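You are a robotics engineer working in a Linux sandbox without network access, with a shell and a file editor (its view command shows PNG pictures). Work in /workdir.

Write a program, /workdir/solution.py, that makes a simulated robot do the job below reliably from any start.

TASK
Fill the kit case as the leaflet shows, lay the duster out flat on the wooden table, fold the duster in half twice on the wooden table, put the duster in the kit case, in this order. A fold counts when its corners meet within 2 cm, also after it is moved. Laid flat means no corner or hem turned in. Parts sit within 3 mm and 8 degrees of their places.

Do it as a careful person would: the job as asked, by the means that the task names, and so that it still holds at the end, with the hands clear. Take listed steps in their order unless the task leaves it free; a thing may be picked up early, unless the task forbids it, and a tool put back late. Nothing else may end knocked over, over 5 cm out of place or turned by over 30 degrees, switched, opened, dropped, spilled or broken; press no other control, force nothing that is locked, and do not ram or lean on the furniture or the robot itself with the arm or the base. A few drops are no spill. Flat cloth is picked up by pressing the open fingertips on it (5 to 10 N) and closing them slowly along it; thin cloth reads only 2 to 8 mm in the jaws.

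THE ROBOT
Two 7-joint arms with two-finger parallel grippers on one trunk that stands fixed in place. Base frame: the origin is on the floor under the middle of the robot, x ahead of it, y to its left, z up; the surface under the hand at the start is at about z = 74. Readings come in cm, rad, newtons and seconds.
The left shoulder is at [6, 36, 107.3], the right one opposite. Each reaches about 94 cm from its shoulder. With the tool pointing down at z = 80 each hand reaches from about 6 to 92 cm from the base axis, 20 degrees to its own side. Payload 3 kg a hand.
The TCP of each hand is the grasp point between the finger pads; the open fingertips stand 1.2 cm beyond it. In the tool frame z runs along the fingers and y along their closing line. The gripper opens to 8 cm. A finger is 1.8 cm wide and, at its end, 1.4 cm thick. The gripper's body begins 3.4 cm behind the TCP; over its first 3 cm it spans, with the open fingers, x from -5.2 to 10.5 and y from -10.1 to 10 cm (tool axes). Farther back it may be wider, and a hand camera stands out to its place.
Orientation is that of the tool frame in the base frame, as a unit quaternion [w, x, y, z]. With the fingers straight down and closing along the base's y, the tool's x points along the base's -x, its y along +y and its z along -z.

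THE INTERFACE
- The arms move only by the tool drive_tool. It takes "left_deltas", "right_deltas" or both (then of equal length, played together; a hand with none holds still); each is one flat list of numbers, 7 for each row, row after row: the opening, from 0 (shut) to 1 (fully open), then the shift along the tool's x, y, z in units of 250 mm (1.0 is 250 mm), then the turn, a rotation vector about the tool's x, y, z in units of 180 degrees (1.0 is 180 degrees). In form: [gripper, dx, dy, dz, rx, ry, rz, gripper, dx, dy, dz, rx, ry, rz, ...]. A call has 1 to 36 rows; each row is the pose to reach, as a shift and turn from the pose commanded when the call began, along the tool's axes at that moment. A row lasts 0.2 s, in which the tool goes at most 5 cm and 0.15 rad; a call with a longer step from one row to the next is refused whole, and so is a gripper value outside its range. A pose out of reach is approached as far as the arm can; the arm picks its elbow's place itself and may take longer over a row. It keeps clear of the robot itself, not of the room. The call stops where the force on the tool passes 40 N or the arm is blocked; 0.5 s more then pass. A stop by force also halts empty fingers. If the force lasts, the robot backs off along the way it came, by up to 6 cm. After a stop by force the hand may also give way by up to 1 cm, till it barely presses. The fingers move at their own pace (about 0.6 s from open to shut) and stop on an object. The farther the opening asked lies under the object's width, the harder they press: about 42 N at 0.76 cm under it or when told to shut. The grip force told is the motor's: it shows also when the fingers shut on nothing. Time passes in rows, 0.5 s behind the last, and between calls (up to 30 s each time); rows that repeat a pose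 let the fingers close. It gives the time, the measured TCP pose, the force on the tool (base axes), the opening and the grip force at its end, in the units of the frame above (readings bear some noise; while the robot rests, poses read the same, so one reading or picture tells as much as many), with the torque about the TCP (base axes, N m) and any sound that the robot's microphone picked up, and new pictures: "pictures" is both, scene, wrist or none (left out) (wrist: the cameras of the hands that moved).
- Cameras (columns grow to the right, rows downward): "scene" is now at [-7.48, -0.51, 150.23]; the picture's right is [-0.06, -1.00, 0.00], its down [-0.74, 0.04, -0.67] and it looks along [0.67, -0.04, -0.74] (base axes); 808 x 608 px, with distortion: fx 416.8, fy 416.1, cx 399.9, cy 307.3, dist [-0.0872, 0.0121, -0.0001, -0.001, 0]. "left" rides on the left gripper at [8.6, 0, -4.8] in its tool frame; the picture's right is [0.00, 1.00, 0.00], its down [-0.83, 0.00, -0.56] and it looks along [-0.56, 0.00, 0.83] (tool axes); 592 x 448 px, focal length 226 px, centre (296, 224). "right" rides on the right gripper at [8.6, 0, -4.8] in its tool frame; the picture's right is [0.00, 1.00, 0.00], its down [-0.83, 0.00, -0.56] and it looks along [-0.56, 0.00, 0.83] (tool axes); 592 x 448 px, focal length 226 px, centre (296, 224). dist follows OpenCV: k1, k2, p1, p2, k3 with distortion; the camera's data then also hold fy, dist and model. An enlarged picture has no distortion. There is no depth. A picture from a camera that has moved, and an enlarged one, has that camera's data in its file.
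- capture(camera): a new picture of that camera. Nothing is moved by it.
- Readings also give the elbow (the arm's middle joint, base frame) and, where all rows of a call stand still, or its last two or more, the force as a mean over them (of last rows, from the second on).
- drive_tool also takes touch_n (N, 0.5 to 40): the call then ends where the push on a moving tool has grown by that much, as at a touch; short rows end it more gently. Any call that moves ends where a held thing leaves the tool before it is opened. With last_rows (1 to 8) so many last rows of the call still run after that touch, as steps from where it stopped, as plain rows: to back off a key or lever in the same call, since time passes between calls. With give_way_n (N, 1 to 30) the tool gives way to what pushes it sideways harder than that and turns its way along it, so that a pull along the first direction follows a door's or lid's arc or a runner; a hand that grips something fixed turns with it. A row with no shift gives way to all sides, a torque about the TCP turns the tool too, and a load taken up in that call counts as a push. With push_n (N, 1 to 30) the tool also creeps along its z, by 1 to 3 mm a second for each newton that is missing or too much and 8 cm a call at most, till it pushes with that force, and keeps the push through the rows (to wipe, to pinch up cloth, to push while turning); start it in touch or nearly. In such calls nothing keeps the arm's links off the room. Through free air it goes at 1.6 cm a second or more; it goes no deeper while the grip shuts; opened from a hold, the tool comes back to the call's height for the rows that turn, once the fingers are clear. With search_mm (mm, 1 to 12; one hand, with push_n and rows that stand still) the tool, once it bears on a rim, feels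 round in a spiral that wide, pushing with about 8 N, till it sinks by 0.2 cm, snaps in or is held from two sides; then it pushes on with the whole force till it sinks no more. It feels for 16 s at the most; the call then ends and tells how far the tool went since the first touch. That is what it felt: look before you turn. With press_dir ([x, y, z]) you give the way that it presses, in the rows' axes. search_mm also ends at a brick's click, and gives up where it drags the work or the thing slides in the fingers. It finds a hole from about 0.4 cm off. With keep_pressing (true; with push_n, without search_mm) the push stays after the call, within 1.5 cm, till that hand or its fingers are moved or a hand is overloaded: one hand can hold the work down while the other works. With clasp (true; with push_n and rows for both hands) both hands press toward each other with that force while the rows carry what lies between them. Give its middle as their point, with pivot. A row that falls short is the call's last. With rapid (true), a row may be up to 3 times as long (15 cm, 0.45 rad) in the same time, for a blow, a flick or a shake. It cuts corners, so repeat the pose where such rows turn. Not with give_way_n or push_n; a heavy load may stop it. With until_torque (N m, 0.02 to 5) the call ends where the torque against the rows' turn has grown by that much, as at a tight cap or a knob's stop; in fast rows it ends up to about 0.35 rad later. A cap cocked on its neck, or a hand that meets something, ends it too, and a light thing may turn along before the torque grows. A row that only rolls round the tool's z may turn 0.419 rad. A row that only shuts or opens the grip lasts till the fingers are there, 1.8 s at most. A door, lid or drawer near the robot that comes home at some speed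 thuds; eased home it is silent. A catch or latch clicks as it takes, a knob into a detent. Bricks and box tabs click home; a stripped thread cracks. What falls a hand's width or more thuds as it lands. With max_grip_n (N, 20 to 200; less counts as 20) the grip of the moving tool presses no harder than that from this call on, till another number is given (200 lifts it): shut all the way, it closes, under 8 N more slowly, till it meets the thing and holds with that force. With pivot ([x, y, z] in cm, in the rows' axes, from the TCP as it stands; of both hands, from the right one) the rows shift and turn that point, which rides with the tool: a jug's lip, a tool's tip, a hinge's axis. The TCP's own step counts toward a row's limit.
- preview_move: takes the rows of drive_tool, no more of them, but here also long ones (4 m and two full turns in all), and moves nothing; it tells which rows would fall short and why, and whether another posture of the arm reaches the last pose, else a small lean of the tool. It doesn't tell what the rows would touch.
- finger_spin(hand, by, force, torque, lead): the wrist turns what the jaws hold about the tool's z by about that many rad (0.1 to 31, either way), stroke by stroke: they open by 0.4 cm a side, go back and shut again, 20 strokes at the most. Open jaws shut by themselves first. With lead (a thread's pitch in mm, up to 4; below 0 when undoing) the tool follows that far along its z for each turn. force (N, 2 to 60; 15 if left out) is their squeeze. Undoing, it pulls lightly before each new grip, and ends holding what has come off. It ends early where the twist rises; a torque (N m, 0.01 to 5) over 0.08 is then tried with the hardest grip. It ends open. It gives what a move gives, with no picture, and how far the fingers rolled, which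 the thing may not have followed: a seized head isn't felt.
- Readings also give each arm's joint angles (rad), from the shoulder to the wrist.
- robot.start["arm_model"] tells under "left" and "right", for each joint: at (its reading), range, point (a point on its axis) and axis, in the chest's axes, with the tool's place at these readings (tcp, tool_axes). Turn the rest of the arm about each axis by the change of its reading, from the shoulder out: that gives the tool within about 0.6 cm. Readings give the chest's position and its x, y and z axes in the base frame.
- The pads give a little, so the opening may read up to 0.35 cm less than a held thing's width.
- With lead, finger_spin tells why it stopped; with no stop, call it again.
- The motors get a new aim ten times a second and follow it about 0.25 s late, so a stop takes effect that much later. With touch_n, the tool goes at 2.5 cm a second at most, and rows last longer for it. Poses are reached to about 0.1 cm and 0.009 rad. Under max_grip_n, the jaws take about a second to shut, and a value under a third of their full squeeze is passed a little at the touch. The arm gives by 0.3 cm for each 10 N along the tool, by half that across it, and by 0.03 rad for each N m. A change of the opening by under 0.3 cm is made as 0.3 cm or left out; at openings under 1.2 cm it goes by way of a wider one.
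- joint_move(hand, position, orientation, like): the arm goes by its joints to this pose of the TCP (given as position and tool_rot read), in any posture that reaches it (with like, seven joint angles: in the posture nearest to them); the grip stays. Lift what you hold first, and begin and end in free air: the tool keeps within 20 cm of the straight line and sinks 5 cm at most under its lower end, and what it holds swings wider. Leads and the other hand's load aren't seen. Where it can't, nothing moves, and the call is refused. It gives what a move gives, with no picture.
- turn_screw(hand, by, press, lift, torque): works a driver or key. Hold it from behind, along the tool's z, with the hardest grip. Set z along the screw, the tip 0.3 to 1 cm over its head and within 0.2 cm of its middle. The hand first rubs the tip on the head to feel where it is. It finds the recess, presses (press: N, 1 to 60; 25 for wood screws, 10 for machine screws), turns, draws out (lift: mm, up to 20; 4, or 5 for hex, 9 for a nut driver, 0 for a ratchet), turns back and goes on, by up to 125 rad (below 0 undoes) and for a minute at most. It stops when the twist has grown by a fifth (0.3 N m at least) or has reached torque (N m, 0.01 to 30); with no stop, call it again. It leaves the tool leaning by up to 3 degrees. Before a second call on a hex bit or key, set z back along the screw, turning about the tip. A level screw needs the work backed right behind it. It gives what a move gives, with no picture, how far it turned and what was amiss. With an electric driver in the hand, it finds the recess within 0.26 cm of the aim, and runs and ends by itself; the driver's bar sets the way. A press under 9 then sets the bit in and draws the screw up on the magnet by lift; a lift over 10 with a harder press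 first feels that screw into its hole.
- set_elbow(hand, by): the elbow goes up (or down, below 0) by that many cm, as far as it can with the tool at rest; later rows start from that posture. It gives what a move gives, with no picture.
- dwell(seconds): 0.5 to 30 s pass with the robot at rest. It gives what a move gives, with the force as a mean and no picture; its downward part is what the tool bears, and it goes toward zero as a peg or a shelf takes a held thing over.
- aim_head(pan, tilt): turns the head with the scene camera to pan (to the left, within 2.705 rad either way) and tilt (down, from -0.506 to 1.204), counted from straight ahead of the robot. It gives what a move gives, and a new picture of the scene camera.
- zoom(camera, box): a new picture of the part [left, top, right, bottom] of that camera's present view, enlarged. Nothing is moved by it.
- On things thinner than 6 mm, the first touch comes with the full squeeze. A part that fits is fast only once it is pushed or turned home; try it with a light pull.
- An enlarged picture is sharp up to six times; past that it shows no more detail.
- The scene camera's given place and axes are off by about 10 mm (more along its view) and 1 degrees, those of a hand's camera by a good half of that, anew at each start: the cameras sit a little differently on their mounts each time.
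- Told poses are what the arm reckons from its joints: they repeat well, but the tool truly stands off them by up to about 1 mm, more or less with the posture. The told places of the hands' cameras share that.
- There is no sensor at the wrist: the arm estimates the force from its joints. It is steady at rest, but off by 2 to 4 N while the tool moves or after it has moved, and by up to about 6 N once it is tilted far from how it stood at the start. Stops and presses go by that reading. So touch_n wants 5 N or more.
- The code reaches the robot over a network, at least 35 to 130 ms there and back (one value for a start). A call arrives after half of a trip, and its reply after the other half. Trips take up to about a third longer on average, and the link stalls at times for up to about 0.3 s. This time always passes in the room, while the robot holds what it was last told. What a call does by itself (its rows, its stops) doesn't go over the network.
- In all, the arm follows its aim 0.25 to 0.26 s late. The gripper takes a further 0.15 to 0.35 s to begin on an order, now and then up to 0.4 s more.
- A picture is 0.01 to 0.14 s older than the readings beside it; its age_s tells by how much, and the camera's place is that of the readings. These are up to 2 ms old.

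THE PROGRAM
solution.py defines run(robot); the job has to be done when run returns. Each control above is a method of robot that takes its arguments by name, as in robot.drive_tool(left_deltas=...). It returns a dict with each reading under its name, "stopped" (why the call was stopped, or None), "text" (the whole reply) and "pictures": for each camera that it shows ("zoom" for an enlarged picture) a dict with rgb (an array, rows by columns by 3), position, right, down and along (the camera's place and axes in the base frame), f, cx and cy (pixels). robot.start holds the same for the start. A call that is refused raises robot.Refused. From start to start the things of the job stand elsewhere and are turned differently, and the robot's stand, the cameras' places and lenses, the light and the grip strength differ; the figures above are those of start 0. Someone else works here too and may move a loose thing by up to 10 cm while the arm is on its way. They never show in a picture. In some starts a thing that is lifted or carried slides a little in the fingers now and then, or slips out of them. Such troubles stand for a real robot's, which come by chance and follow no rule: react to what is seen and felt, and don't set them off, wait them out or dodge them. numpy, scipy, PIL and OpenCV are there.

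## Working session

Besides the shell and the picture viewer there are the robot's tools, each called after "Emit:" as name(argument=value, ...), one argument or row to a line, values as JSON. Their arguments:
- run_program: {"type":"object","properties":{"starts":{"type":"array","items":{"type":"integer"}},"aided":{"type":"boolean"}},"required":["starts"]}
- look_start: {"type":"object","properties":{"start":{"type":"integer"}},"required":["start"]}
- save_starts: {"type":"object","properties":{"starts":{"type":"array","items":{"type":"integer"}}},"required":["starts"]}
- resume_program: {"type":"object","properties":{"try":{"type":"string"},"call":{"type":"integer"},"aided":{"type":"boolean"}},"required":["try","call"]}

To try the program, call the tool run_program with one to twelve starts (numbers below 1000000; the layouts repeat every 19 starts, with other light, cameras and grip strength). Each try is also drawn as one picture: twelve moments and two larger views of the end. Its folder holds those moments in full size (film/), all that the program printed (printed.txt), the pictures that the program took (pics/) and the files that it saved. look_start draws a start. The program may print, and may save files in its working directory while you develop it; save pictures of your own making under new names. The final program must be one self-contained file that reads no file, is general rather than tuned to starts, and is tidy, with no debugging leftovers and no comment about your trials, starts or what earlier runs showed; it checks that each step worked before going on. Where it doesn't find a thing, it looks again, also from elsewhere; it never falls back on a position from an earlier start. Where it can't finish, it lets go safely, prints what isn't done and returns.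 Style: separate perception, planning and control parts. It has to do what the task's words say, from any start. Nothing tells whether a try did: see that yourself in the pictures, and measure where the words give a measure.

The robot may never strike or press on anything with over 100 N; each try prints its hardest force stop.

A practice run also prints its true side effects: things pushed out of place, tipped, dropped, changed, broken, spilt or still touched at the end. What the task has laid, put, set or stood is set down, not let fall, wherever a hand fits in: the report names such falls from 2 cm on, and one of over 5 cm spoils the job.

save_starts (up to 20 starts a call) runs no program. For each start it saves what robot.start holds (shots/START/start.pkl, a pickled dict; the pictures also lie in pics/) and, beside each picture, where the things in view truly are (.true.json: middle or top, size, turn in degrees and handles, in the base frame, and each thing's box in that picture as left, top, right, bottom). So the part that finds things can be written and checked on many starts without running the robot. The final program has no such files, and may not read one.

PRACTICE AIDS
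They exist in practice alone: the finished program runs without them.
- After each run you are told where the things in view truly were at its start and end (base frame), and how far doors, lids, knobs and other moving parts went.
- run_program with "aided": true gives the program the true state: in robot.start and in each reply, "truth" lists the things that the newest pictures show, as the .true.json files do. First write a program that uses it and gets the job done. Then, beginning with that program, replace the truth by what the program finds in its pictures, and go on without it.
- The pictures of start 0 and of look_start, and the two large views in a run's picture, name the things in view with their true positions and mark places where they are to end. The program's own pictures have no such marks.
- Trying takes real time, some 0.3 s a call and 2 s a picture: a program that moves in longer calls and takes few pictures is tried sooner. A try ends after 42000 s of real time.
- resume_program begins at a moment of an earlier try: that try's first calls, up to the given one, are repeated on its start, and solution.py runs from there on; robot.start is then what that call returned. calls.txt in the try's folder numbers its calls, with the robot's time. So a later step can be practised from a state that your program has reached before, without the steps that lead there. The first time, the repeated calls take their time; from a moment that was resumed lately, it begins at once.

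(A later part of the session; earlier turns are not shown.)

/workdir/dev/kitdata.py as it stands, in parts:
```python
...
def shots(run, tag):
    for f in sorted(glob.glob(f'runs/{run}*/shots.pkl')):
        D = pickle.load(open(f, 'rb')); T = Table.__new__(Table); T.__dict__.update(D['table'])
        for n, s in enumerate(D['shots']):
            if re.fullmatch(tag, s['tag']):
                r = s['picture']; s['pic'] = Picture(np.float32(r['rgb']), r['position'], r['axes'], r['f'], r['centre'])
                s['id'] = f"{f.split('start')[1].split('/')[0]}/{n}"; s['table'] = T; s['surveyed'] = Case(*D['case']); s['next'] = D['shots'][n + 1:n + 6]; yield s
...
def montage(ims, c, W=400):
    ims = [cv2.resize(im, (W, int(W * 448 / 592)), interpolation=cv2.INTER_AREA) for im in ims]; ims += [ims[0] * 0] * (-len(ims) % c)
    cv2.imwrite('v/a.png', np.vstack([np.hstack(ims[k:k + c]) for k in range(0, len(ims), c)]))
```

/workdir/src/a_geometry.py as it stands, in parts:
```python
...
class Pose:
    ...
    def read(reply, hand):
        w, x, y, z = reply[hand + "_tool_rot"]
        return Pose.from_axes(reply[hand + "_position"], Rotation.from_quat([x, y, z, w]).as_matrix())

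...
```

```bash
cd /workdir && cat src/p_duster.py; cat dev/k1.py dev/spy.py dev/work.py dev/d1.py dev/build.sh
```

```text
class DusterWork:
    """Lays the duster flat, folds it twice and puts it in the case."""
    HOLDING = 0.08                   # the least opening that shows cloth between the pads

    def __init__(self, place):
        self.place, self.arms, self.eyes, self.table = place, place.arms, place.eyes, place.table
        self.planner = DusterPlanner(place.table, place.case)
        self.arms.obstacles = self.planner.obstacles
        self.seen_at = self.table.left - 26
        self.trailing = 0.0          # 1 if the far hem trailed when the duster was last laid, -1 if the near

    # ---- looking

    def sheet_in(self, picture, z=TABLE_Z + 0.2, threshold=0.2):
        table = self.table
        return Sheet(Plan(picture, (table.front - 5, table.right), (table.back, table.left), z, 0.125), threshold)

    def look(self):
        """The duster's outline, seen by the left hand from right above it."""
        table, elsewhere = self.table, [self.planner.lane - 15, self.planner.lane + 30]
        for _ in range(6):
            view = pulled_into_reach("left", Pose((table.front + 15, self.seen_at, 116), 0, 20))
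            aside = Pose((table.front + 4, np.clip(view.position[1] - 42, table.right + 20, -25), 110))
            if not self.place.go({"left": view, "right": aside}, opening=FULL_OPENING):
                continue
            picture = self.eyes.look("left")
            sheet = self.sheet_in(picture)
            if not sheet.found:
                self.seen_at = elsewhere.pop() if elsewhere else self.seen_at
            elif abs(sheet.middle[1] - self.seen_at) > 12:
                self.seen_at = sheet.middle[1]
            else:
                outline = np.c_[sheet.outline, np.full(len(sheet.outline), TABLE_Z)]
                closer = self.sheet_in(self.eyes.enlarge("left", picture, outline, 2.0))
                return closer if closer.found else sheet
        raise Unfinished("the duster can't be found")

    # ---- taking and letting go

    def holds(self, hand):
        return self.arms.opening[hand] == 0 and self.arms.width(hand) > self.HOLDING

    def press_shut(self, pinches, more):
        """Presses the open fingertips on the cloth and closes them along it."""
        arms, now = self.arms, self.arms.poses(pinches)
        shares = (1, 1, 1, 1, 0.85, 0.7, 0.55, 0.4, 0.2, 0, 0)
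        rows = [{hand: pose.shifted(pose.axes[:, 1] * 0.03 * (k % 2)) for hand, pose in now.items()}
                for k in range(len(shares))]
        openings = [{hand: pinch.opening * share for hand, pinch in pinches.items()} for share in shares]
        down = np.mean([-UP @ pose.axes for pose in now.values()], axis=0)
        push = max(pinch.push for pinch in pinches.values()) + more
        if not arms.send(rows, openings, push_n=push, press_dir=down.tolist(), max_grip_n=30):
            arms.jaws(pinches, 0.0)

    def sweep_shut(self, hand):
        """Lowers the open fingertips till they touch, and closes them without pressing."""
        self.arms.shift([hand], UP * -1.0, pace=0.12, touch_n=5)
        self.arms.jaws([hand], 0.0, 4, max_grip_n=200)

    def pinch(self, pinches, more=0.0, in_turn=False):
        """Pinches the cloth, with both hands at once or one after the other; False if they can't get there."""
        start = {hand: pose.shifted(UP * 0.55) for hand, pose in poses_of(pinches).items()}
        if in_turn:
            start["right"] = start["right"].shifted(UP)
        if not self.place.approach(start, {hand: pinch.opening for hand, pinch in pinches.items()}):
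            self.planner.refused += poses_of(pinches).items()
            return False
        pressed = {hand: pinch for hand, pinch in pinches.items() if pinch.push}
        if in_turn:
            self.press_shut({"left": pressed.pop("left")}, more)
            self.arms.shift(["right"], -UP)
        if pressed:
            self.press_shut(pressed, more)
        for hand in pinches:
            if not pinches[hand].push:
                self.sweep_shut(hand)
        self.arms.shift(pinches, UP * 0.6)
        return True

    def take(self, pinches, in_turn=False):
        """Pinches up the cloth, once more with a hand that comes up empty; True if all hands hold it."""
        if len(pinches) == 1:
            self.place.make_room_for(*pinches)
        if self.pinch(pinches, 0.0, in_turn):
            empty = {hand: pinch for hand, pinch in pinches.items() if not self.holds(hand)}
            if not empty or (self.pinch(empty, 3.0) and all(self.holds(hand) for hand in pinches)):
                self.planner.refused = []
                return True
        self.release(pinches)
        return False

    def release(self, hands, opening=7.0):
        self.arms.jaws(hands, opening, 3)
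        self.arms.rise(hands, 82, pace=2.5)

    def carry(self, steps, pace):
        """Takes the duster through steps; if that fails, lowers it on the table and lets go."""
        arms = self.arms
        if arms.move(*steps, pace=pace) and all(self.holds(hand) for hand in steps[-1]):
            return True
        holding = [hand for hand in HANDS if self.holds(hand)]
        spot = np.array([self.table.front + 12, self.planner.lane + 5])
        if len(holding) == 2:
            pair = Pair(arms.poses())
            arms.move(*pair.swing(spot, 92, 92), pair.step(spot, PINCH_Z + 1.5), pace=2.5)
        elif holding:
            self.place.make_room_for(*holding)
            arms.rise(holding, 100)
            arms.move(*({hand: leaned_into_reach(hand, Pose(at(spot, z), WRIST_MIDDLE[hand])) for hand in holding}
                        for z in (105, PINCH_Z + 3)), pace=2.5)
        self.release(holding or HANDS)
        self.seen_at = spot[1]
        return False

    # ---- laying flat

    def drag_out(self, sheet, tips):
        """Hangs the duster from the first tip in reach and draws it along the table.

        Returns where that tip ends, if the duster was drawn out in full.
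        """
        for hand, tip in itertools.product(HANDS, tips):
            pinches = cheapest(self.planner.pinches(hand, sheet, tip))
            if pinches:
                break
        else:
            raise Unfinished("the duster lies out of reach")
        steps = self.planner.drag(hand)
        if not (self.take({hand: pinches[0]})
                and self.carry([{hand: leaned_into_reach(hand, self.arms.pose(hand).raised_to(92))}, steps[0]], 3.5)
                and self.carry(steps[1:], 2.5)):
            return None
        head = self.arms.pose(hand).position[:2]
        self.release([hand], 4.0)
        self.seen_at, self.trailing = head[1] - 18, 0.0
        return head if hand == "left" else None

    def spread(self, plan):
        arms = self.arms
        if self.take(plan.pinches) and self.carry(plan.lift(), 3.5):
            arms.move(plan.stretched(), pace=0.5, touch_n=6)
            if self.carry(plan.lay(Pair(arms.poses()).span - 0.6), 2.0):
                self.release(HANDS)
                self.seen_at, self.trailing = plan.lane, -plan.way

    def hem_plans(self, sheet, most):
        """Plans to lay the duster by a hem; the one that trailed when it was last laid lies best."""
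        rated = [(cost + (0.5 - self.trailing) * ((a.place + b.place) / 2 - sheet.middle)[0] / 8, (a, b))
                 for cost, a, b in hems(sheet) if cost < most]
        return filter(None, (self.planner.spread(sheet, a, b, True) for a, b in cheapest(rated)[:4]))

    def lay_flat(self):
        """Draws the duster out and lays it by its hems till it is flat; returns the plan for its first fold."""
        head, best, idle, near = None, 0.0, 0, 0
        for _ in range(30):
            sheet = self.look()
            near += sheet.area > 1030
            if sheet.area > 1045 and sheet.shortfall() < min(0.75 + 0.15 * near, 1.4):
                plan = self.planner.first_fold(sheet.quadrilateral())
                if plan:
                    return plan
            best, idle = (sheet.area, 0) if sheet.area > min(best + 50, 950) else (best, idle + 1)
            tips, plans = likely_corners(sheet), self.hem_plans(sheet, 9 if head is None else -4)
            if head is not None and tips:
                tip = sheet.tip_near(head)
                tips.sort(key=lambda other: -dist(other.place, tip.place))
                plans = itertools.chain(plans, [self.planner.spread(sheet, tip, kite_flank(sheet, tip), False)])
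            elif idle > 1:
                plans = itertools.islice(plans, 1, max(4 - idle, 1))
            plan, head = next(plans, None), None
            if plan:
                self.spread(plan)
            else:
                head = self.drag_out(sheet, tips[:4] + [sheet.tip_at(sheet.outline[:, 0].argmin())])
                best, idle = 0.0, 0
        raise Unfinished("the duster won't lie flat")

    # ---- folding

    def fold(self, plan, in_turn=False):
        """Lays the duster down doubled and pushes its crease over; returns its outline then."""
        if not (plan and self.take(plan.pinches, in_turn) and self.carry(plan.lift(), 2.2)
                and self.carry(plan.lay(), 1.6)):
            return None
        shares, now = np.linspace(0, 1, 7)[1:], self.arms.poses()
        self.arms.send([{hand: pose.shifted(share * np.array([4.5, 0, 0.1])) for hand, pose in now.items()}
                        for share in shares], [dict.fromkeys(HANDS, share * plan.parting) for share in shares])
        self.arms.shift(HANDS, np.array([1.0, 0, 5]), pace=1.5)
        self.seen_at, self.trailing = plan.centre[1], 0.0
        return self.look()

    def fold_twice(self, plan):
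        """The outline of the duster after both folds, or None if one goes wrong."""
        strip = self.fold(plan)
        line = strip and strip.middle_line()
        square = line and self.fold(self.planner.second_fold(*line), in_turn=True)
        return square if square and square.is_quarter() else None

    # ---- putting it away

    def stow(self, square):
        """Lays the folded duster in the tray, and presses down the corners that it was held by."""
        arms, pinch = self.arms, self.planner.stack_pinch(square)
        if not (pinch and self.take({"right": pinch})):
            return False
        lift, lay = self.planner.stow(pinch)
        if not (self.carry(lift, 2.0) and self.carry(lay, 1.2)):
            return False
        arms.jaws(["right"], 4.5, 3)
        above = Pose(at(arms.pose("right").position, TRAY_Z + 6.5), arms.pose("right").yaw)
        arms.move({"right": above}, pace=2.0)
        arms.jaws(["right"], 0.0)
        arms.move({"right": above.raised_to(TRAY_Z + FINGERTIP + 1.0)}, pace=1.0)
        return arms.move({"right": above}, pace=1.5)

    def run(self):
        for _ in range(4):
            square = self.fold_twice(self.lay_flat())
            if square and self.stow(square):
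                return
        raise Unfinished("the duster won't stay folded")
NAMES = dict(bottle='contact fluid bottle', tube='swab tube', tin='polish tin', brush='dust brush', cartridge='cleaning cartridge')
SHOTS = []
def true_part(k):
    t = TRUTH[NAMES[k.name]]; return Part(k, at(t['centre'], t['foot_top_z'][0]), about(UP, t['yaw']))
def shot(tag, kind, picture, arms, **more):
    SHOTS.append(dict(tag=tag, kind=kind and kind.name, picture=raw(picture), pose=(arms.pose('right').position, arms.pose('right').axes), width=arms.width('right'), truth=copy.deepcopy(TRUTH), **more))
class Kit:
    def __init__(s, place): s.place, s.arms, s.eyes = place, place.arms, place.eyes
    def hop(s, goal, opening=None):
        start = s.arms.pose('right')
        for height in (94, 104):
            up, over = (leaned_into_reach('right', pose.raised_to(max(pose.position[2], height))) for pose in (start, goal))
            leaving, coming = (pose.moved_to(s.place.case.place([-3, -4], height)) for pose in (start, goal))
            for n, way in enumerate(([], [leaving], [coming], [leaving, coming])):
                steps = [{'right': pose} for pose in (up, *way, over, goal)]
                if s.arms.can_follow(steps): log('HOP', height, n); return s.arms.move(*steps, opening=opening)
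        log('NOHOP'); return False
    def look(s, tag, kind, points, **more):
        pic = s.eyes.look('right'); shot(tag, kind, pic, s.arms, **more)
        zoomed = [s.eyes.enlarge('right', pic, p, 0.8) for p in points]
        for z in zoomed: shot(tag + '_z', kind, z, s.arms, **more)
        return zoomed
    def overview(s, kind):
        x, y = s.place.case.middle
        s.hop(pulled_into_reach('right', Pose((x + 2, y - 12, 110), 0, 5)), 8.0); s.look('over', kind, [])
    def run(s):
        arms, place = s.arms, s.place; place.make_room_for('right')
        for n, kind in enumerate(KINDS):
            for attempt in range(3):
                s.overview(kind); parts = [true_part(k) for k in KINDS]; t = TRUTH[NAMES[kind.name]]
                if t['tilt'] > 10: log('LYING', t); break
                planner = KitPlanner(place.table, place.case, parts); arms.obstacles = planner.obstacles(kind); plan = planner.transfer(parts[n])
                if not plan: log('NOPLAN', kind.name); break
                log('PLAN', kind.name, plan.grasp.angles, plan.grasp.position, plan.part.bring(plan.grasp, plan.goal).angles, plan.in_socket)
                if not s.hop(plan.grasp.shifted(UP * 7), plan.opening): continue
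                s.look('hover', kind, [parts[n].corners()])
                if dist(true_part(kind).foot, parts[n].foot) > .4: log('MOVED', true_part(kind).foot - parts[n].foot); continue
                if not (arms.move({'right': plan.grasp.shifted(UP * 3.5)}, pace=2) and arms.move({'right': plan.grasp}, pace=0.5, touch_n=8)): log('BLOCKED'); continue
                arms.jaws(['right'], 0.0, max_grip_n=25); at_grasp = arms.pose('right'); log('GRIP', kind.name, arms.width('right'), plan.width, at_grasp.position - plan.grasp.position)
                arms.shift(['right'], UP * 3, pace=1.0)
                put = plan.part.bring(at_grasp, plan.goal); rise = RACK_Z - SOCKET_Z if plan.in_socket else 0
                if not s.hop(put.shifted(UP * (rise + 4.5))): log('HOPFAIL', arms.stopped, arms.width('right')); s.look('lost', kind, []); continue
                held = plan.part.carried(at_grasp, arms.pose('right'))
                z = s.look('held', kind, [held.corners(), place.case.rack_corners()], expect=(held.foot, held.axes), case=(*place.case.middle, place.case.yaw))
                log('HELD', held.place([0, 0, kind.height / 2]), TRUTH[NAMES[kind.name]], arms.width('right'))
                if plan.in_socket:
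                    case = refine_case(z[1], place.case, [k.name for k in KINDS[n:]]); log('CASE', case and case.middle - place.case.middle, case and case.middle, TRUTH['kit case']['centre'])
                    if case: put = put.shifted(at(case.middle - place.case.middle, 0))
                low = put.shifted(UP * (rise + 0.6)); arms.move({'right': low}, pace=1.5); log('LOWERR', arms.pose('right').position - low.position)
                held = plan.part.carried(at_grasp, arms.pose('right'))
                if plan.in_socket: s.look('low', kind, [held.corners()], expect=(held.foot, held.axes), case=(*place.case.middle, place.case.yaw))
                arms.move({'right': put.shifted(UP * -0.7)}, pace=0.2, touch_n=6)
                foot = plan.part.carried(at_grasp, arms.pose('right')).foot; log('DOWN', kind.name, foot, arms.force('right'), arms.pose('right').position - put.position)
                if plan.in_socket and foot[2] > RACK_Z - 1.0:
                    now = arms.poses(['right']); arms.send([now] * 3, [{'right': 0.0}] * 3, push_n=8, search_mm=4, press_dir=(-UP @ now['right'].axes).tolist())
                    log('SEARCH', plan.part.carried(at_grasp, arms.pose('right')).foot, arms.readings['text'][:500].replace('\n', ' '))
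                arms.jaws(['right'], min(plan.width + 0.9, 8)); arms.shift(['right'], UP * 6, pace=1.5)
                s.look('after', kind, [plan.goal.corners()], case=(*place.case.middle, place.case.yaw)); log('AFTER', kind.name, plan.goal.foot, TRUTH[NAMES[kind.name]])
                if plan.in_socket: break
        s.overview(None)
def run(robot):
    robot = Spy(robot)
    try:
        place = Workplace(robot); place.survey(); log('SURVEY', robot.time); Kit(place).run(); print('done')
    except Unfinished as e: print('unfinished', e)
    except Exception: log(traceback.format_exc()); print('crashed')
    keep('shots', dict(shots=SHOTS, table=vars(place.table), case=(*place.case.middle, place.case.yaw), mount=place.eyes.mount))


# ---------------------------------------------------------------- development harness
import pickle, os, traceback
LOG = open('log.txt', 'a')
def log(*a):
    print(*a, file=LOG); LOG.flush()
np.set_printoptions(precision=2, suppress=True, linewidth=220)
TRUTH = {}
class Spy:
    def __init__(s, robot):
        s.robot = robot; s.start = robot.start; s.Refused = robot.Refused; s.n = 0; s.time = 0; s.note(robot.start)
    def note(s, rep):
        for t in rep.get('truth') or []:
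            TRUTH[t['name'] + ('_top' if 'top' in t else '')] = t
    def __getattr__(s, name):
        def call(**k):
            try: rep = getattr(s.robot, name)(**k)
            except s.Refused as e: log('   REFUSED', name, str(e)[:200]); raise
            s.n += 1; s.note(rep); s.time = rep.get('time', s.time)
            if name == 'preview_move' and 'fall short' in rep['text']: log('   PREVIEW', rep['text'][:260].replace('\n', ' '))
            if name == 'drive_tool':
                H = [h for h in HANDS if h + '_deltas' in k]
                opt = {a: b for a, b in k.items() if not a.endswith('_deltas') and a != 'pictures'}
                extra = [l for l in rep['text'].split('\n') if 'short' in l or 'heard' in l or 'sound' in l or 'search' in l or 'first touch' in l]
                log(f"   #{s.n} t={rep['time']} r{len(k[H[0] + '_deltas']) // 7}", opt or '', ' | '.join(
                    f"{h[0]} {np.array(rep[h + '_position'])} a={Pose.read(rep, h).angles.round().astype(int)} F={np.array(rep[h + '_ft_force']).round().astype(int)} w={rep[h + '_gripper_width']} e={aside(rep, h)}" for h in H),
                    ('STOP ' + rep['stopped'][8:110]) if rep['stopped'] else '', *[e[:200] for e in extra])
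            elif name in ('set_elbow', 'joint_move'): log(f"   #{s.n} t={rep['time']} {name}", k['hand'], aside(rep, k['hand']), rep['stopped'] or '')
            return rep
        return call
def aside(rep, h):
    n = perp(unit((Pose.read(rep, h).place([0, 0, -20.7]) - SHOULDER[h])[:2])); return round(float((rep[h + '_elbow'] - SHOULDER[h])[:2] @ n))

COUNT = [0]
def show_sheet(work, sheet, plan, tag):
    t = TRUTH.get('duster'); COUNT[0] += 1
    im = np.clip(plan.rgb[..., ::-1], 0, 255).astype(np.uint8)[::-1, ::-1].copy()
    def px(p): return (int(im.shape[1] - 1 - (p[1] - plan.low[1]) / plan.cell), int(im.shape[0] - 1 - (p[0] - plan.low[0]) / plan.cell))
    if sheet.found:
        for tip in sheet.tips: cv2.circle(im, px(tip.place), 4, (0, 255, 0) if tip.crisp else (0, 255, 255), -1)
    if t:
        for k, p in enumerate(t['own_corners']):
            cv2.circle(im, px(p), 4, (0, 0, 255), 1); cv2.putText(im, str(k), px(p), 0, .5, (0, 0, 255), 1)
    c = px((work.table.front + 21, sheet.middle[1] if sheet.found else work.planner.lane)); R = int(26 / plan.cell)
    work.shown = (im, px, c, R, f'top_{COUNT[0]:02d}_{tag}.jpg'); mark(work)
    log('LOOK', COUNT[0], tag, 't', work.arms.readings['time'], 'call', work.arms.robot.n, 'area', round(sheet.area), 'short', sheet.found and round(sheet.shortfall(), 1), t and (t['own_corners'], t['lies_open'], t['top_z']))
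def mark(work, *poses):
    im, px, c, R, name = work.shown
    for p in poses: cv2.line(im, px(p.place([0, -2, 0])), px(p.place([0, 2, 0])), (0, 255, 0), 2)
    cv2.imwrite(name, cv2.getRectSubPix(im, (2 * R, 2 * R), (float(c[0]), float(c[1]))))
def keep(name, thing):
    pickle.dump(thing, open(name + '.pkl', 'wb'))
def raw(p): return dict(rgb=np.clip(p.rgb, 0, 255).astype(np.uint8), position=p.position, axes=p.axes, f=p.f, centre=p.centre)
def mismatch():
    c = np.array(TRUTH['duster']['own_corners'])
    return np.array([[dist(a, b) for b in c] for a in c])[np.triu_indices(4, 1)].round(1)
def variant_rng(robot):
    return np.random.default_rng(int(robot.start['pictures']['scene']['rgb'][::37, ::41].astype(int).sum()))
class Logged(DusterWork):
    tag = 'x'
    def sheet_in(s, picture, z=TABLE_Z + 0.2, threshold=0.2):
        s.pictures = getattr(s, 'pictures', [])[-1:] + [picture]
        return super().sheet_in(picture, z, threshold)
    def look(s):
        sheet = super().look(); t = s.table
        show_sheet(s, sheet, Plan(s.pictures[0], (t.front - 5, t.right), (t.back, t.left), 74.2, .125), s.tag)
        keep(f'look{COUNT[0]:02d}', dict(picture=raw(s.pictures[1]), truth=TRUTH.get('duster'), table=vars(s.table), tag=s.tag, case=(*s.place.case.middle, s.place.case.yaw), mount=s.eyes.mount))
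        if s.tag.startswith('fold'): log('FOLDED', s.tag, sheet.sides().round(1), round(sheet.area), TRUTH.get('duster') and mismatch())
        else: log('  hems', [(round(float(c), 1), a.place.round(1).tolist(), b.place.round(1).tolist()) for c, a, b in sorted(hems(sheet), key=lambda h: h[0])[:3]])
        return sheet
    def pinch(s, pinches, more=0.0, in_turn=False):
        mark(s, *[p.pose for p in pinches.values()]); ok = super().pinch(pinches, more, in_turn)
        log('PINCH' if ok else 'NOPINCH', s.tag, more, {h: s.arms.width(h) for h in pinches}, [(p.opening, p.push, p.pose.angles.round().astype(int).tolist()) for p in pinches.values()])
        return ok
    def drag_out(s, *a):
        s.tag = 'drag'; return super().drag_out(*a)
    def spread(s, plan):
        s.tag = 'toward' if plan.way < 0 else 'away'; return super().spread(plan)
    def fold(s, plan, in_turn=False):
        s.tag = 'fold2' if in_turn else 'fold1'; log('PLAN', s.tag, plan and plan.centre); return super().fold(plan, in_turn)
    def stow(s, square):
        s.tag = 'stow'; return super().stow(square)
    def carry(s, steps, pace):
        ok = super().carry(steps, pace)
        if not ok: log('CARRYFAIL')
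        return ok
def tray_look(work, tag):
    case = work.place.case; c = case.place(TRAY_MIDDLE)
    work.place.go({'right': leaned_into_reach('right', Pose((c[0] - 2, c[1], 102), 0, 25))}, opening=8)
    pic = work.eyes.look('right'); pic = work.eyes.enlarge('right', pic, case.place(TRAY_MIDDLE + TRAY_HALF * np.array([[1, 1], [1, -1], [-1, 1], [-1, -1]]), 75), 2)
    keep('tray', dict(picture=raw(pic), truth=TRUTH.get('duster'), case=(*case.middle, case.yaw)))
    plan = Plan(pic, c[:2] - 13, c[:2] + 13, 75, .0625); cv2.imwrite('top_99_tray.jpg', np.uint8(np.clip(plan.rgb[::-1, ::-1, ::-1], 0, 255)))
    if TRUTH.get('duster'): log('FOLDED tray', mismatch(), (np.array(TRUTH['duster']['own_corners']) - at(c, 74)).round(1).tolist(), TRUTH['duster']['top_z'])
class Trial(Logged):
    def run(s):
        for _ in range(2):
            square = s.fold_twice(s.lay_flat())
            if square and s.stow(square): return tray_look(s, 'tray')
    def lay_flat(s):
        s.flattening = True; plan = super().lay_flat(); s.flattening = False; return plan
    def look(s):
        if s.flattening and s.arms.readings['time'] > 560: raise Unfinished('time')
        return super().look()
def run(robot):
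    robot = Spy(robot)
    try:
        place = Workplace(robot); place.survey(); log('SURVEY', robot.time); Trial(place).run(); print('done')
    except Unfinished as e: print('unfinished', e)
    except Exception: log(traceback.format_exc()); print('crashed')
#!/bin/bash
# build.sh tail.py... : the program's parts plus the harness and an experiment
cd /workdir; cat src/*.py dev/spy.py "$@" > solution.py; python3 -m py_compile solution.py && wc -l solution.py
```

```bash
cd /workdir; cat dev/kitdata.py dev/t_k2.py dev/t_kit.py dev/lab.py dev/brief.py
```

```text
w/sequential; prefer parallel run_program
import sys, glob, pickle, time, re
exec(''.join(open(f).read() for f in sorted(glob.glob('src/*.py'))))
np.set_printoptions(precision=2, suppress=True, linewidth=200)
NAMES = dict(bottle='contact fluid bottle', tube='swab tube', tin='polish tin', brush='dust brush', cartridge='cleaning cartridge')
KIND = {k.name: k for k in KINDS}
def true_part(truth, k):
    t = truth.get(NAMES[k.name])
    return t and t['tilt'] < 4 and Part(k, np.array(t['centre']) - UP * k.height / 2, about(UP, t['yaw']))
def shots(run, tag):
    for f in sorted(glob.glob(f'runs/{run}*/shots.pkl')):
        D = pickle.load(open(f, 'rb')); T = Table.__new__(Table); T.__dict__.update(D['table'])
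        for n, s in enumerate(D['shots']):
            if re.fullmatch(tag, s['tag']):
                r = s['picture']; s['pic'] = Picture(np.float32(r['rgb']), r['position'], r['axes'], r['f'], r['centre'])
                s['id'] = f"{f.split('start')[1].split('/')[0]}/{n}"; s['table'] = T; s['surveyed'] = Case(*D['case']); s['next'] = D['shots'][n + 1:n + 6]; yield s
def draw(pic, part, im=None):
    im = np.uint8(np.clip(pic.rgb[..., ::-1], 0, 255)).copy() if im is None else im
    for P, N in part.edges(pic.position):
        for a, b in zip(pic.project(P), pic.project(P + N * .25)):
            cv2.line(im, tuple(np.int32(a * 8 - 4)), tuple(np.int32(b * 8 - 4)), (255, 0, 255), 1, cv2.LINE_AA, 3)
    return im
def montage(ims, c, W=400):
    ims = [cv2.resize(im, (W, int(W * 448 / 592)), interpolation=cv2.INTER_AREA) for im in ims]; ims += [ims[0] * 0] * (-len(ims) % c)
    cv2.imwrite('v/a.png', np.vstack([np.hstack(ims[k:k + c]) for k in range(0, len(ims), c)]))
exec(open('dev/kitdata.py').read())
res = {}; bad = []; t0 = time.time(); n = 0
for s in shots('049', sys.argv[1]):
    if s['kind'] not in ('bottle', 'tin', 'cartridge'): continue
    for k in KINDS:
        p = true_part(s['truth'], k); pic = s['pic']; n += 1
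        f, m = find_part(pic, k, s['table'], s['surveyed'])
        px = p and pic.project(p.corners()); vis = p and p.foot[2] < 74.2 and pic.shows(px).all() and px[:, 1].max() < 295
        err = p and f and dist(f.foot, p.foot)
        if vis and err is not None and err < 1: res.setdefault(k.name, []).append((m, err, 0 if k.round else abs(wrap(bearing(f.axes[:, 0]) - bearing(p.axes[:, 0]), 180))))
        elif vis: print('MISS', s['id'], k.name, round(m, 2), err and round(err, 1)); bad.append(draw(pic, f or p))
        elif f and (err is None or err > 1):
            t = s['truth'][NAMES[k.name]]; near = dist(f.foot[:2], t['centre'][:2]) < 6
            res.setdefault(k.name + (' lying' if t['tilt'] > 10 else ' seated' if t['centre'][2] - k.height / 2 > 74.5 else ' partly') + (' near' if near else ' false'), []).append((m, 0, 0))
for key, v in sorted(res.items()): print(key, len(v), *np.percentile(v, [0, 10, 50, 90, 100], axis=0).T[:1 + 2 * (' ' not in key)])
print((time.time() - t0) / n)
if bad: montage(bad[:9], 3, 592)
exec(open('dev/t_folds.py').read().split("if __name__")[0])
NAMES = dict(bottle='contact fluid bottle', tube='swab tube', tin='polish tin', brush='dust brush', cartridge='cleaning cartridge')
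def true_parts(things): return [Part(k, at(things[NAMES[k.name]]['centre'], 74), about(UP, things[NAMES[k.name]]['yaw'])) for k in KINDS]
if __name__ == '__main__':
  for i in map(int, sys.argv[1:]) if sys.argv[1:] else range(19):
    T, case, things = scene(i); parts = true_parts(things); out = []; t = time.time()
    for k in range(5):
        for _ in range(2):
            P = KitPlanner(T, case, parts); plan = P.transfer(parts[k])
            if not plan: out.append(KINDS[k].name + ' NONE'); break
            put = plan.part.bring(plan.grasp, plan.goal); ob = P.obstacles(KINDS[k])
            out.append(f"{KINDS[k].name[:3]}{'' if plan.in_socket else '*'} {wrap(plan.grasp.yaw):.0f}>{wrap(put.yaw):.0f} p{plan.grasp.angles[1]:.0f} h{plan.grasp.position[2] - 74:.1f} w{plan.width:.1f} c{clearance(ob, plan.grasp, plan.opening):.1f}/{clearance(ob, put, plan.width + .8):.1f}")
            parts[k] = plan.goal
            if plan.in_socket: break
    print(i, ' | '.join(out), round(time.time() - t))
class Lab:
    """Helpers for experiments resumed from an earlier run."""
    def __init__(s, robot, table, case):
        s.robot = Spy(robot); s.n = 0
        s.place = Workplace(s.robot); s.arms = s.place.arms
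        s.place.case = Case(*case); s.place.table = T = Table.__new__(Table); vars(T).update(table); T.leaflet = np.array(T.leaflet)
        s.work = DusterWork(s.place); s.planner = s.work.planner
    def corners(s):
        """far right, far left, near left, near right"""
        s.robot.capture(camera='scene'); c = np.array(TRUTH['duster']['own_corners'])[:, :2]; m = c.mean(0)
        return np.array(sorted(c, key=lambda p: (bearing(p - m) + 90) % 360))
    def save(s, rgb, tag):
        s.n += 1; cv2.imwrite(f'top_{s.n:02d}_{tag}.jpg', cv2.resize(np.ascontiguousarray(rgb[..., ::-1]), (400, 300), interpolation=cv2.INTER_AREA))
    def snap(s, h, tag, box=(186, 200, 406, 366)):
        s.save(s.robot.zoom(camera=h, box=list(box))['pictures']['zoom']['rgb'], tag)
    def scene(s, point, tag, half=18, cam='scene'):
        pic = Picture.read(s.robot.capture(camera=cam)['pictures'][cam]); c = pic.project(point); r = half * pic.f / dist(pic.position, point)
        box = [int(v) for v in (max(c[0] - r * 1.33, 0), max(c[1] - r, 0), min(c[0] + r * 1.33, pic.size[0]), min(c[1] + r, pic.size[1]))]
        s.snap(cam, tag, box)
    def top(s, tag, xy, h='left', spots=()):
        a = s.arms; a.rise(HANDS, 88); o = HANDS[1 - HANDS.index(h)]
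        s.place.go({o: Pose((40, SIDE[o] * 35, 108)), h: Pose((xy[0] - 2, xy[1], 106), 0, 25)}, opening=8)
        pic = Picture.read(s.robot.capture(camera=h)['pictures'][h])
        plan = Plan(pic, (xy[0] - 16.5, xy[1] - 22), (xy[0] + 16.5, xy[1] + 22), 74.3, .11)
        im = np.uint8(np.clip(plan.rgb, 0, 255))[::-1, ::-1].copy()
        for p in TRUTH['duster']['own_corners']: cv2.circle(im, (int(im.shape[1] - 1 - (p[1] - plan.low[1]) / .11), int(im.shape[0] - 1 - (p[0] - plan.low[0]) / .11)), 3, (255, 0, 0), 1)
        s.save(im, tag); log('TOP', tag, TRUTH['duster']['own_corners'], mismatch(), TRUTH['duster']['top_z'])
        for p in spots:
            c = pic.project(at(p, 74.5)); s.snap(h, tag + 'z', [int(v) for v in (c[0] - 48, c[1] - 36, c[0] + 48, c[1] + 36)])
        return Sheet(plan)
def mismatch():
    c = np.array(TRUTH['duster']['own_corners'])
    return np.array([[dist(a, b) for b in c] for a in c])[np.triu_indices(4, 1)].round(1)
START6 = (dict(front=40.0, back=109.9, right=-58.3, left=55.4, leaflet=[[82.2, -31.9], [83.2, 10.1]]), (60.0, -29.0, 0.0))
def run(robot):
    lab = Lab(robot, *SETUP)
    try: experiment(lab, lab.arms)
    except Exception: log(traceback.format_exc()); print('crashed')
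import sys,glob,re
run=sys.argv[1]
for d in sorted(glob.glob(f'runs/{run}_*'),key=lambda d:int(d.split('start')[1].split('_')[0])):
    if len(sys.argv)>2 and d.split('start')[1] not in sys.argv[2:]: continue
    out=[]
    for l in open(d+'/log.txt'):
        if l.startswith('LOOK'):
            m=re.search(r'LOOK (\d+) .* area (\d+) short (\S+)',l); out.append(f"[{m[1]}:{m[2]}"+(f"/{m[3]}" if int(m[2])>950 else '')+"]")
        elif l.startswith('PINCH'):
            w=re.findall(r"'(l|r)\w+': ([\d.]+)",l); out.append(l.split()[1][:2]+l.split()[1][4:5].strip('abcdefghijklmnopqrstuvwxyz')+':'+','.join(a+b.lstrip('0') for a,b in w))
        elif l.startswith('FOLDED'): out.append('{'+re.sub(r'\s+',' ',l[7:].strip()).split('[[')[0]+'}')
        elif l.startswith('CARRYFAIL'): out.append('CF')
        elif l.startswith('NOPINCH'): out.append('NP')
        elif l.startswith('   PREVIEW'): out.append('pv')
        elif l.startswith('   REFUSED'): out.append('REF')
        elif l.startswith('Traceback'): out.append('CRASH')
        elif 'joint_move' in l: out.append('jm')
        elif 'STOP' in l and 'touch_n' not in l: out.append('!'+l.split('STOP')[1].split(':')[1][:30].strip()+'!')
    print(d.split('start')[1],' '.join(o for o in out if o))
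```

```bash
cd /workdir && ls runs/049_start1 && head -c 3000 runs/049_start1/printed.txt; ls runs | tail -30
```

```text
calls.txt
film
film.png
log.txt
pics
printed.txt
shots.pkl
solution.py
done
047_start0
047_start1
047_start13
047_start15
047_start17
047_start18
047_start2
047_start3
047_start4
047_start5
047_start6
047_start7
048_start0
048_start15
048_start17
048_start2
048_start4
048_start5
049_start1
049_start10
049_start14
049_start15
049_start16
049_start18
049_start2
049_start3
049_start5
049_start6
049_start7
049_start9
```

```bash
cd /workdir && cat > dev/t_k3.py <<'EOF'
exec(open('dev/kitdata.py').read())
ims=[]
for s in shots('049', sys.argv[1]):
    if re.fullmatch(sys.argv[2], s['kind'] or 'none') and s['id'].split('/')[0] in sys.argv[3].split(','):
        ims.append(np.uint8(np.clip(s['pic'].rgb[..., ::-1], 0, 255))); cv2.putText(ims[-1], s['id'], (5, 20), 0, .6, (0,0,255), 2)
montage(ims[:12], int(sys.argv[4]), int(sys.argv[5]))
EOF
python3 dev/t_k3.py over bottle 1,6,7,15 2 592
```

```text
(no output)
```

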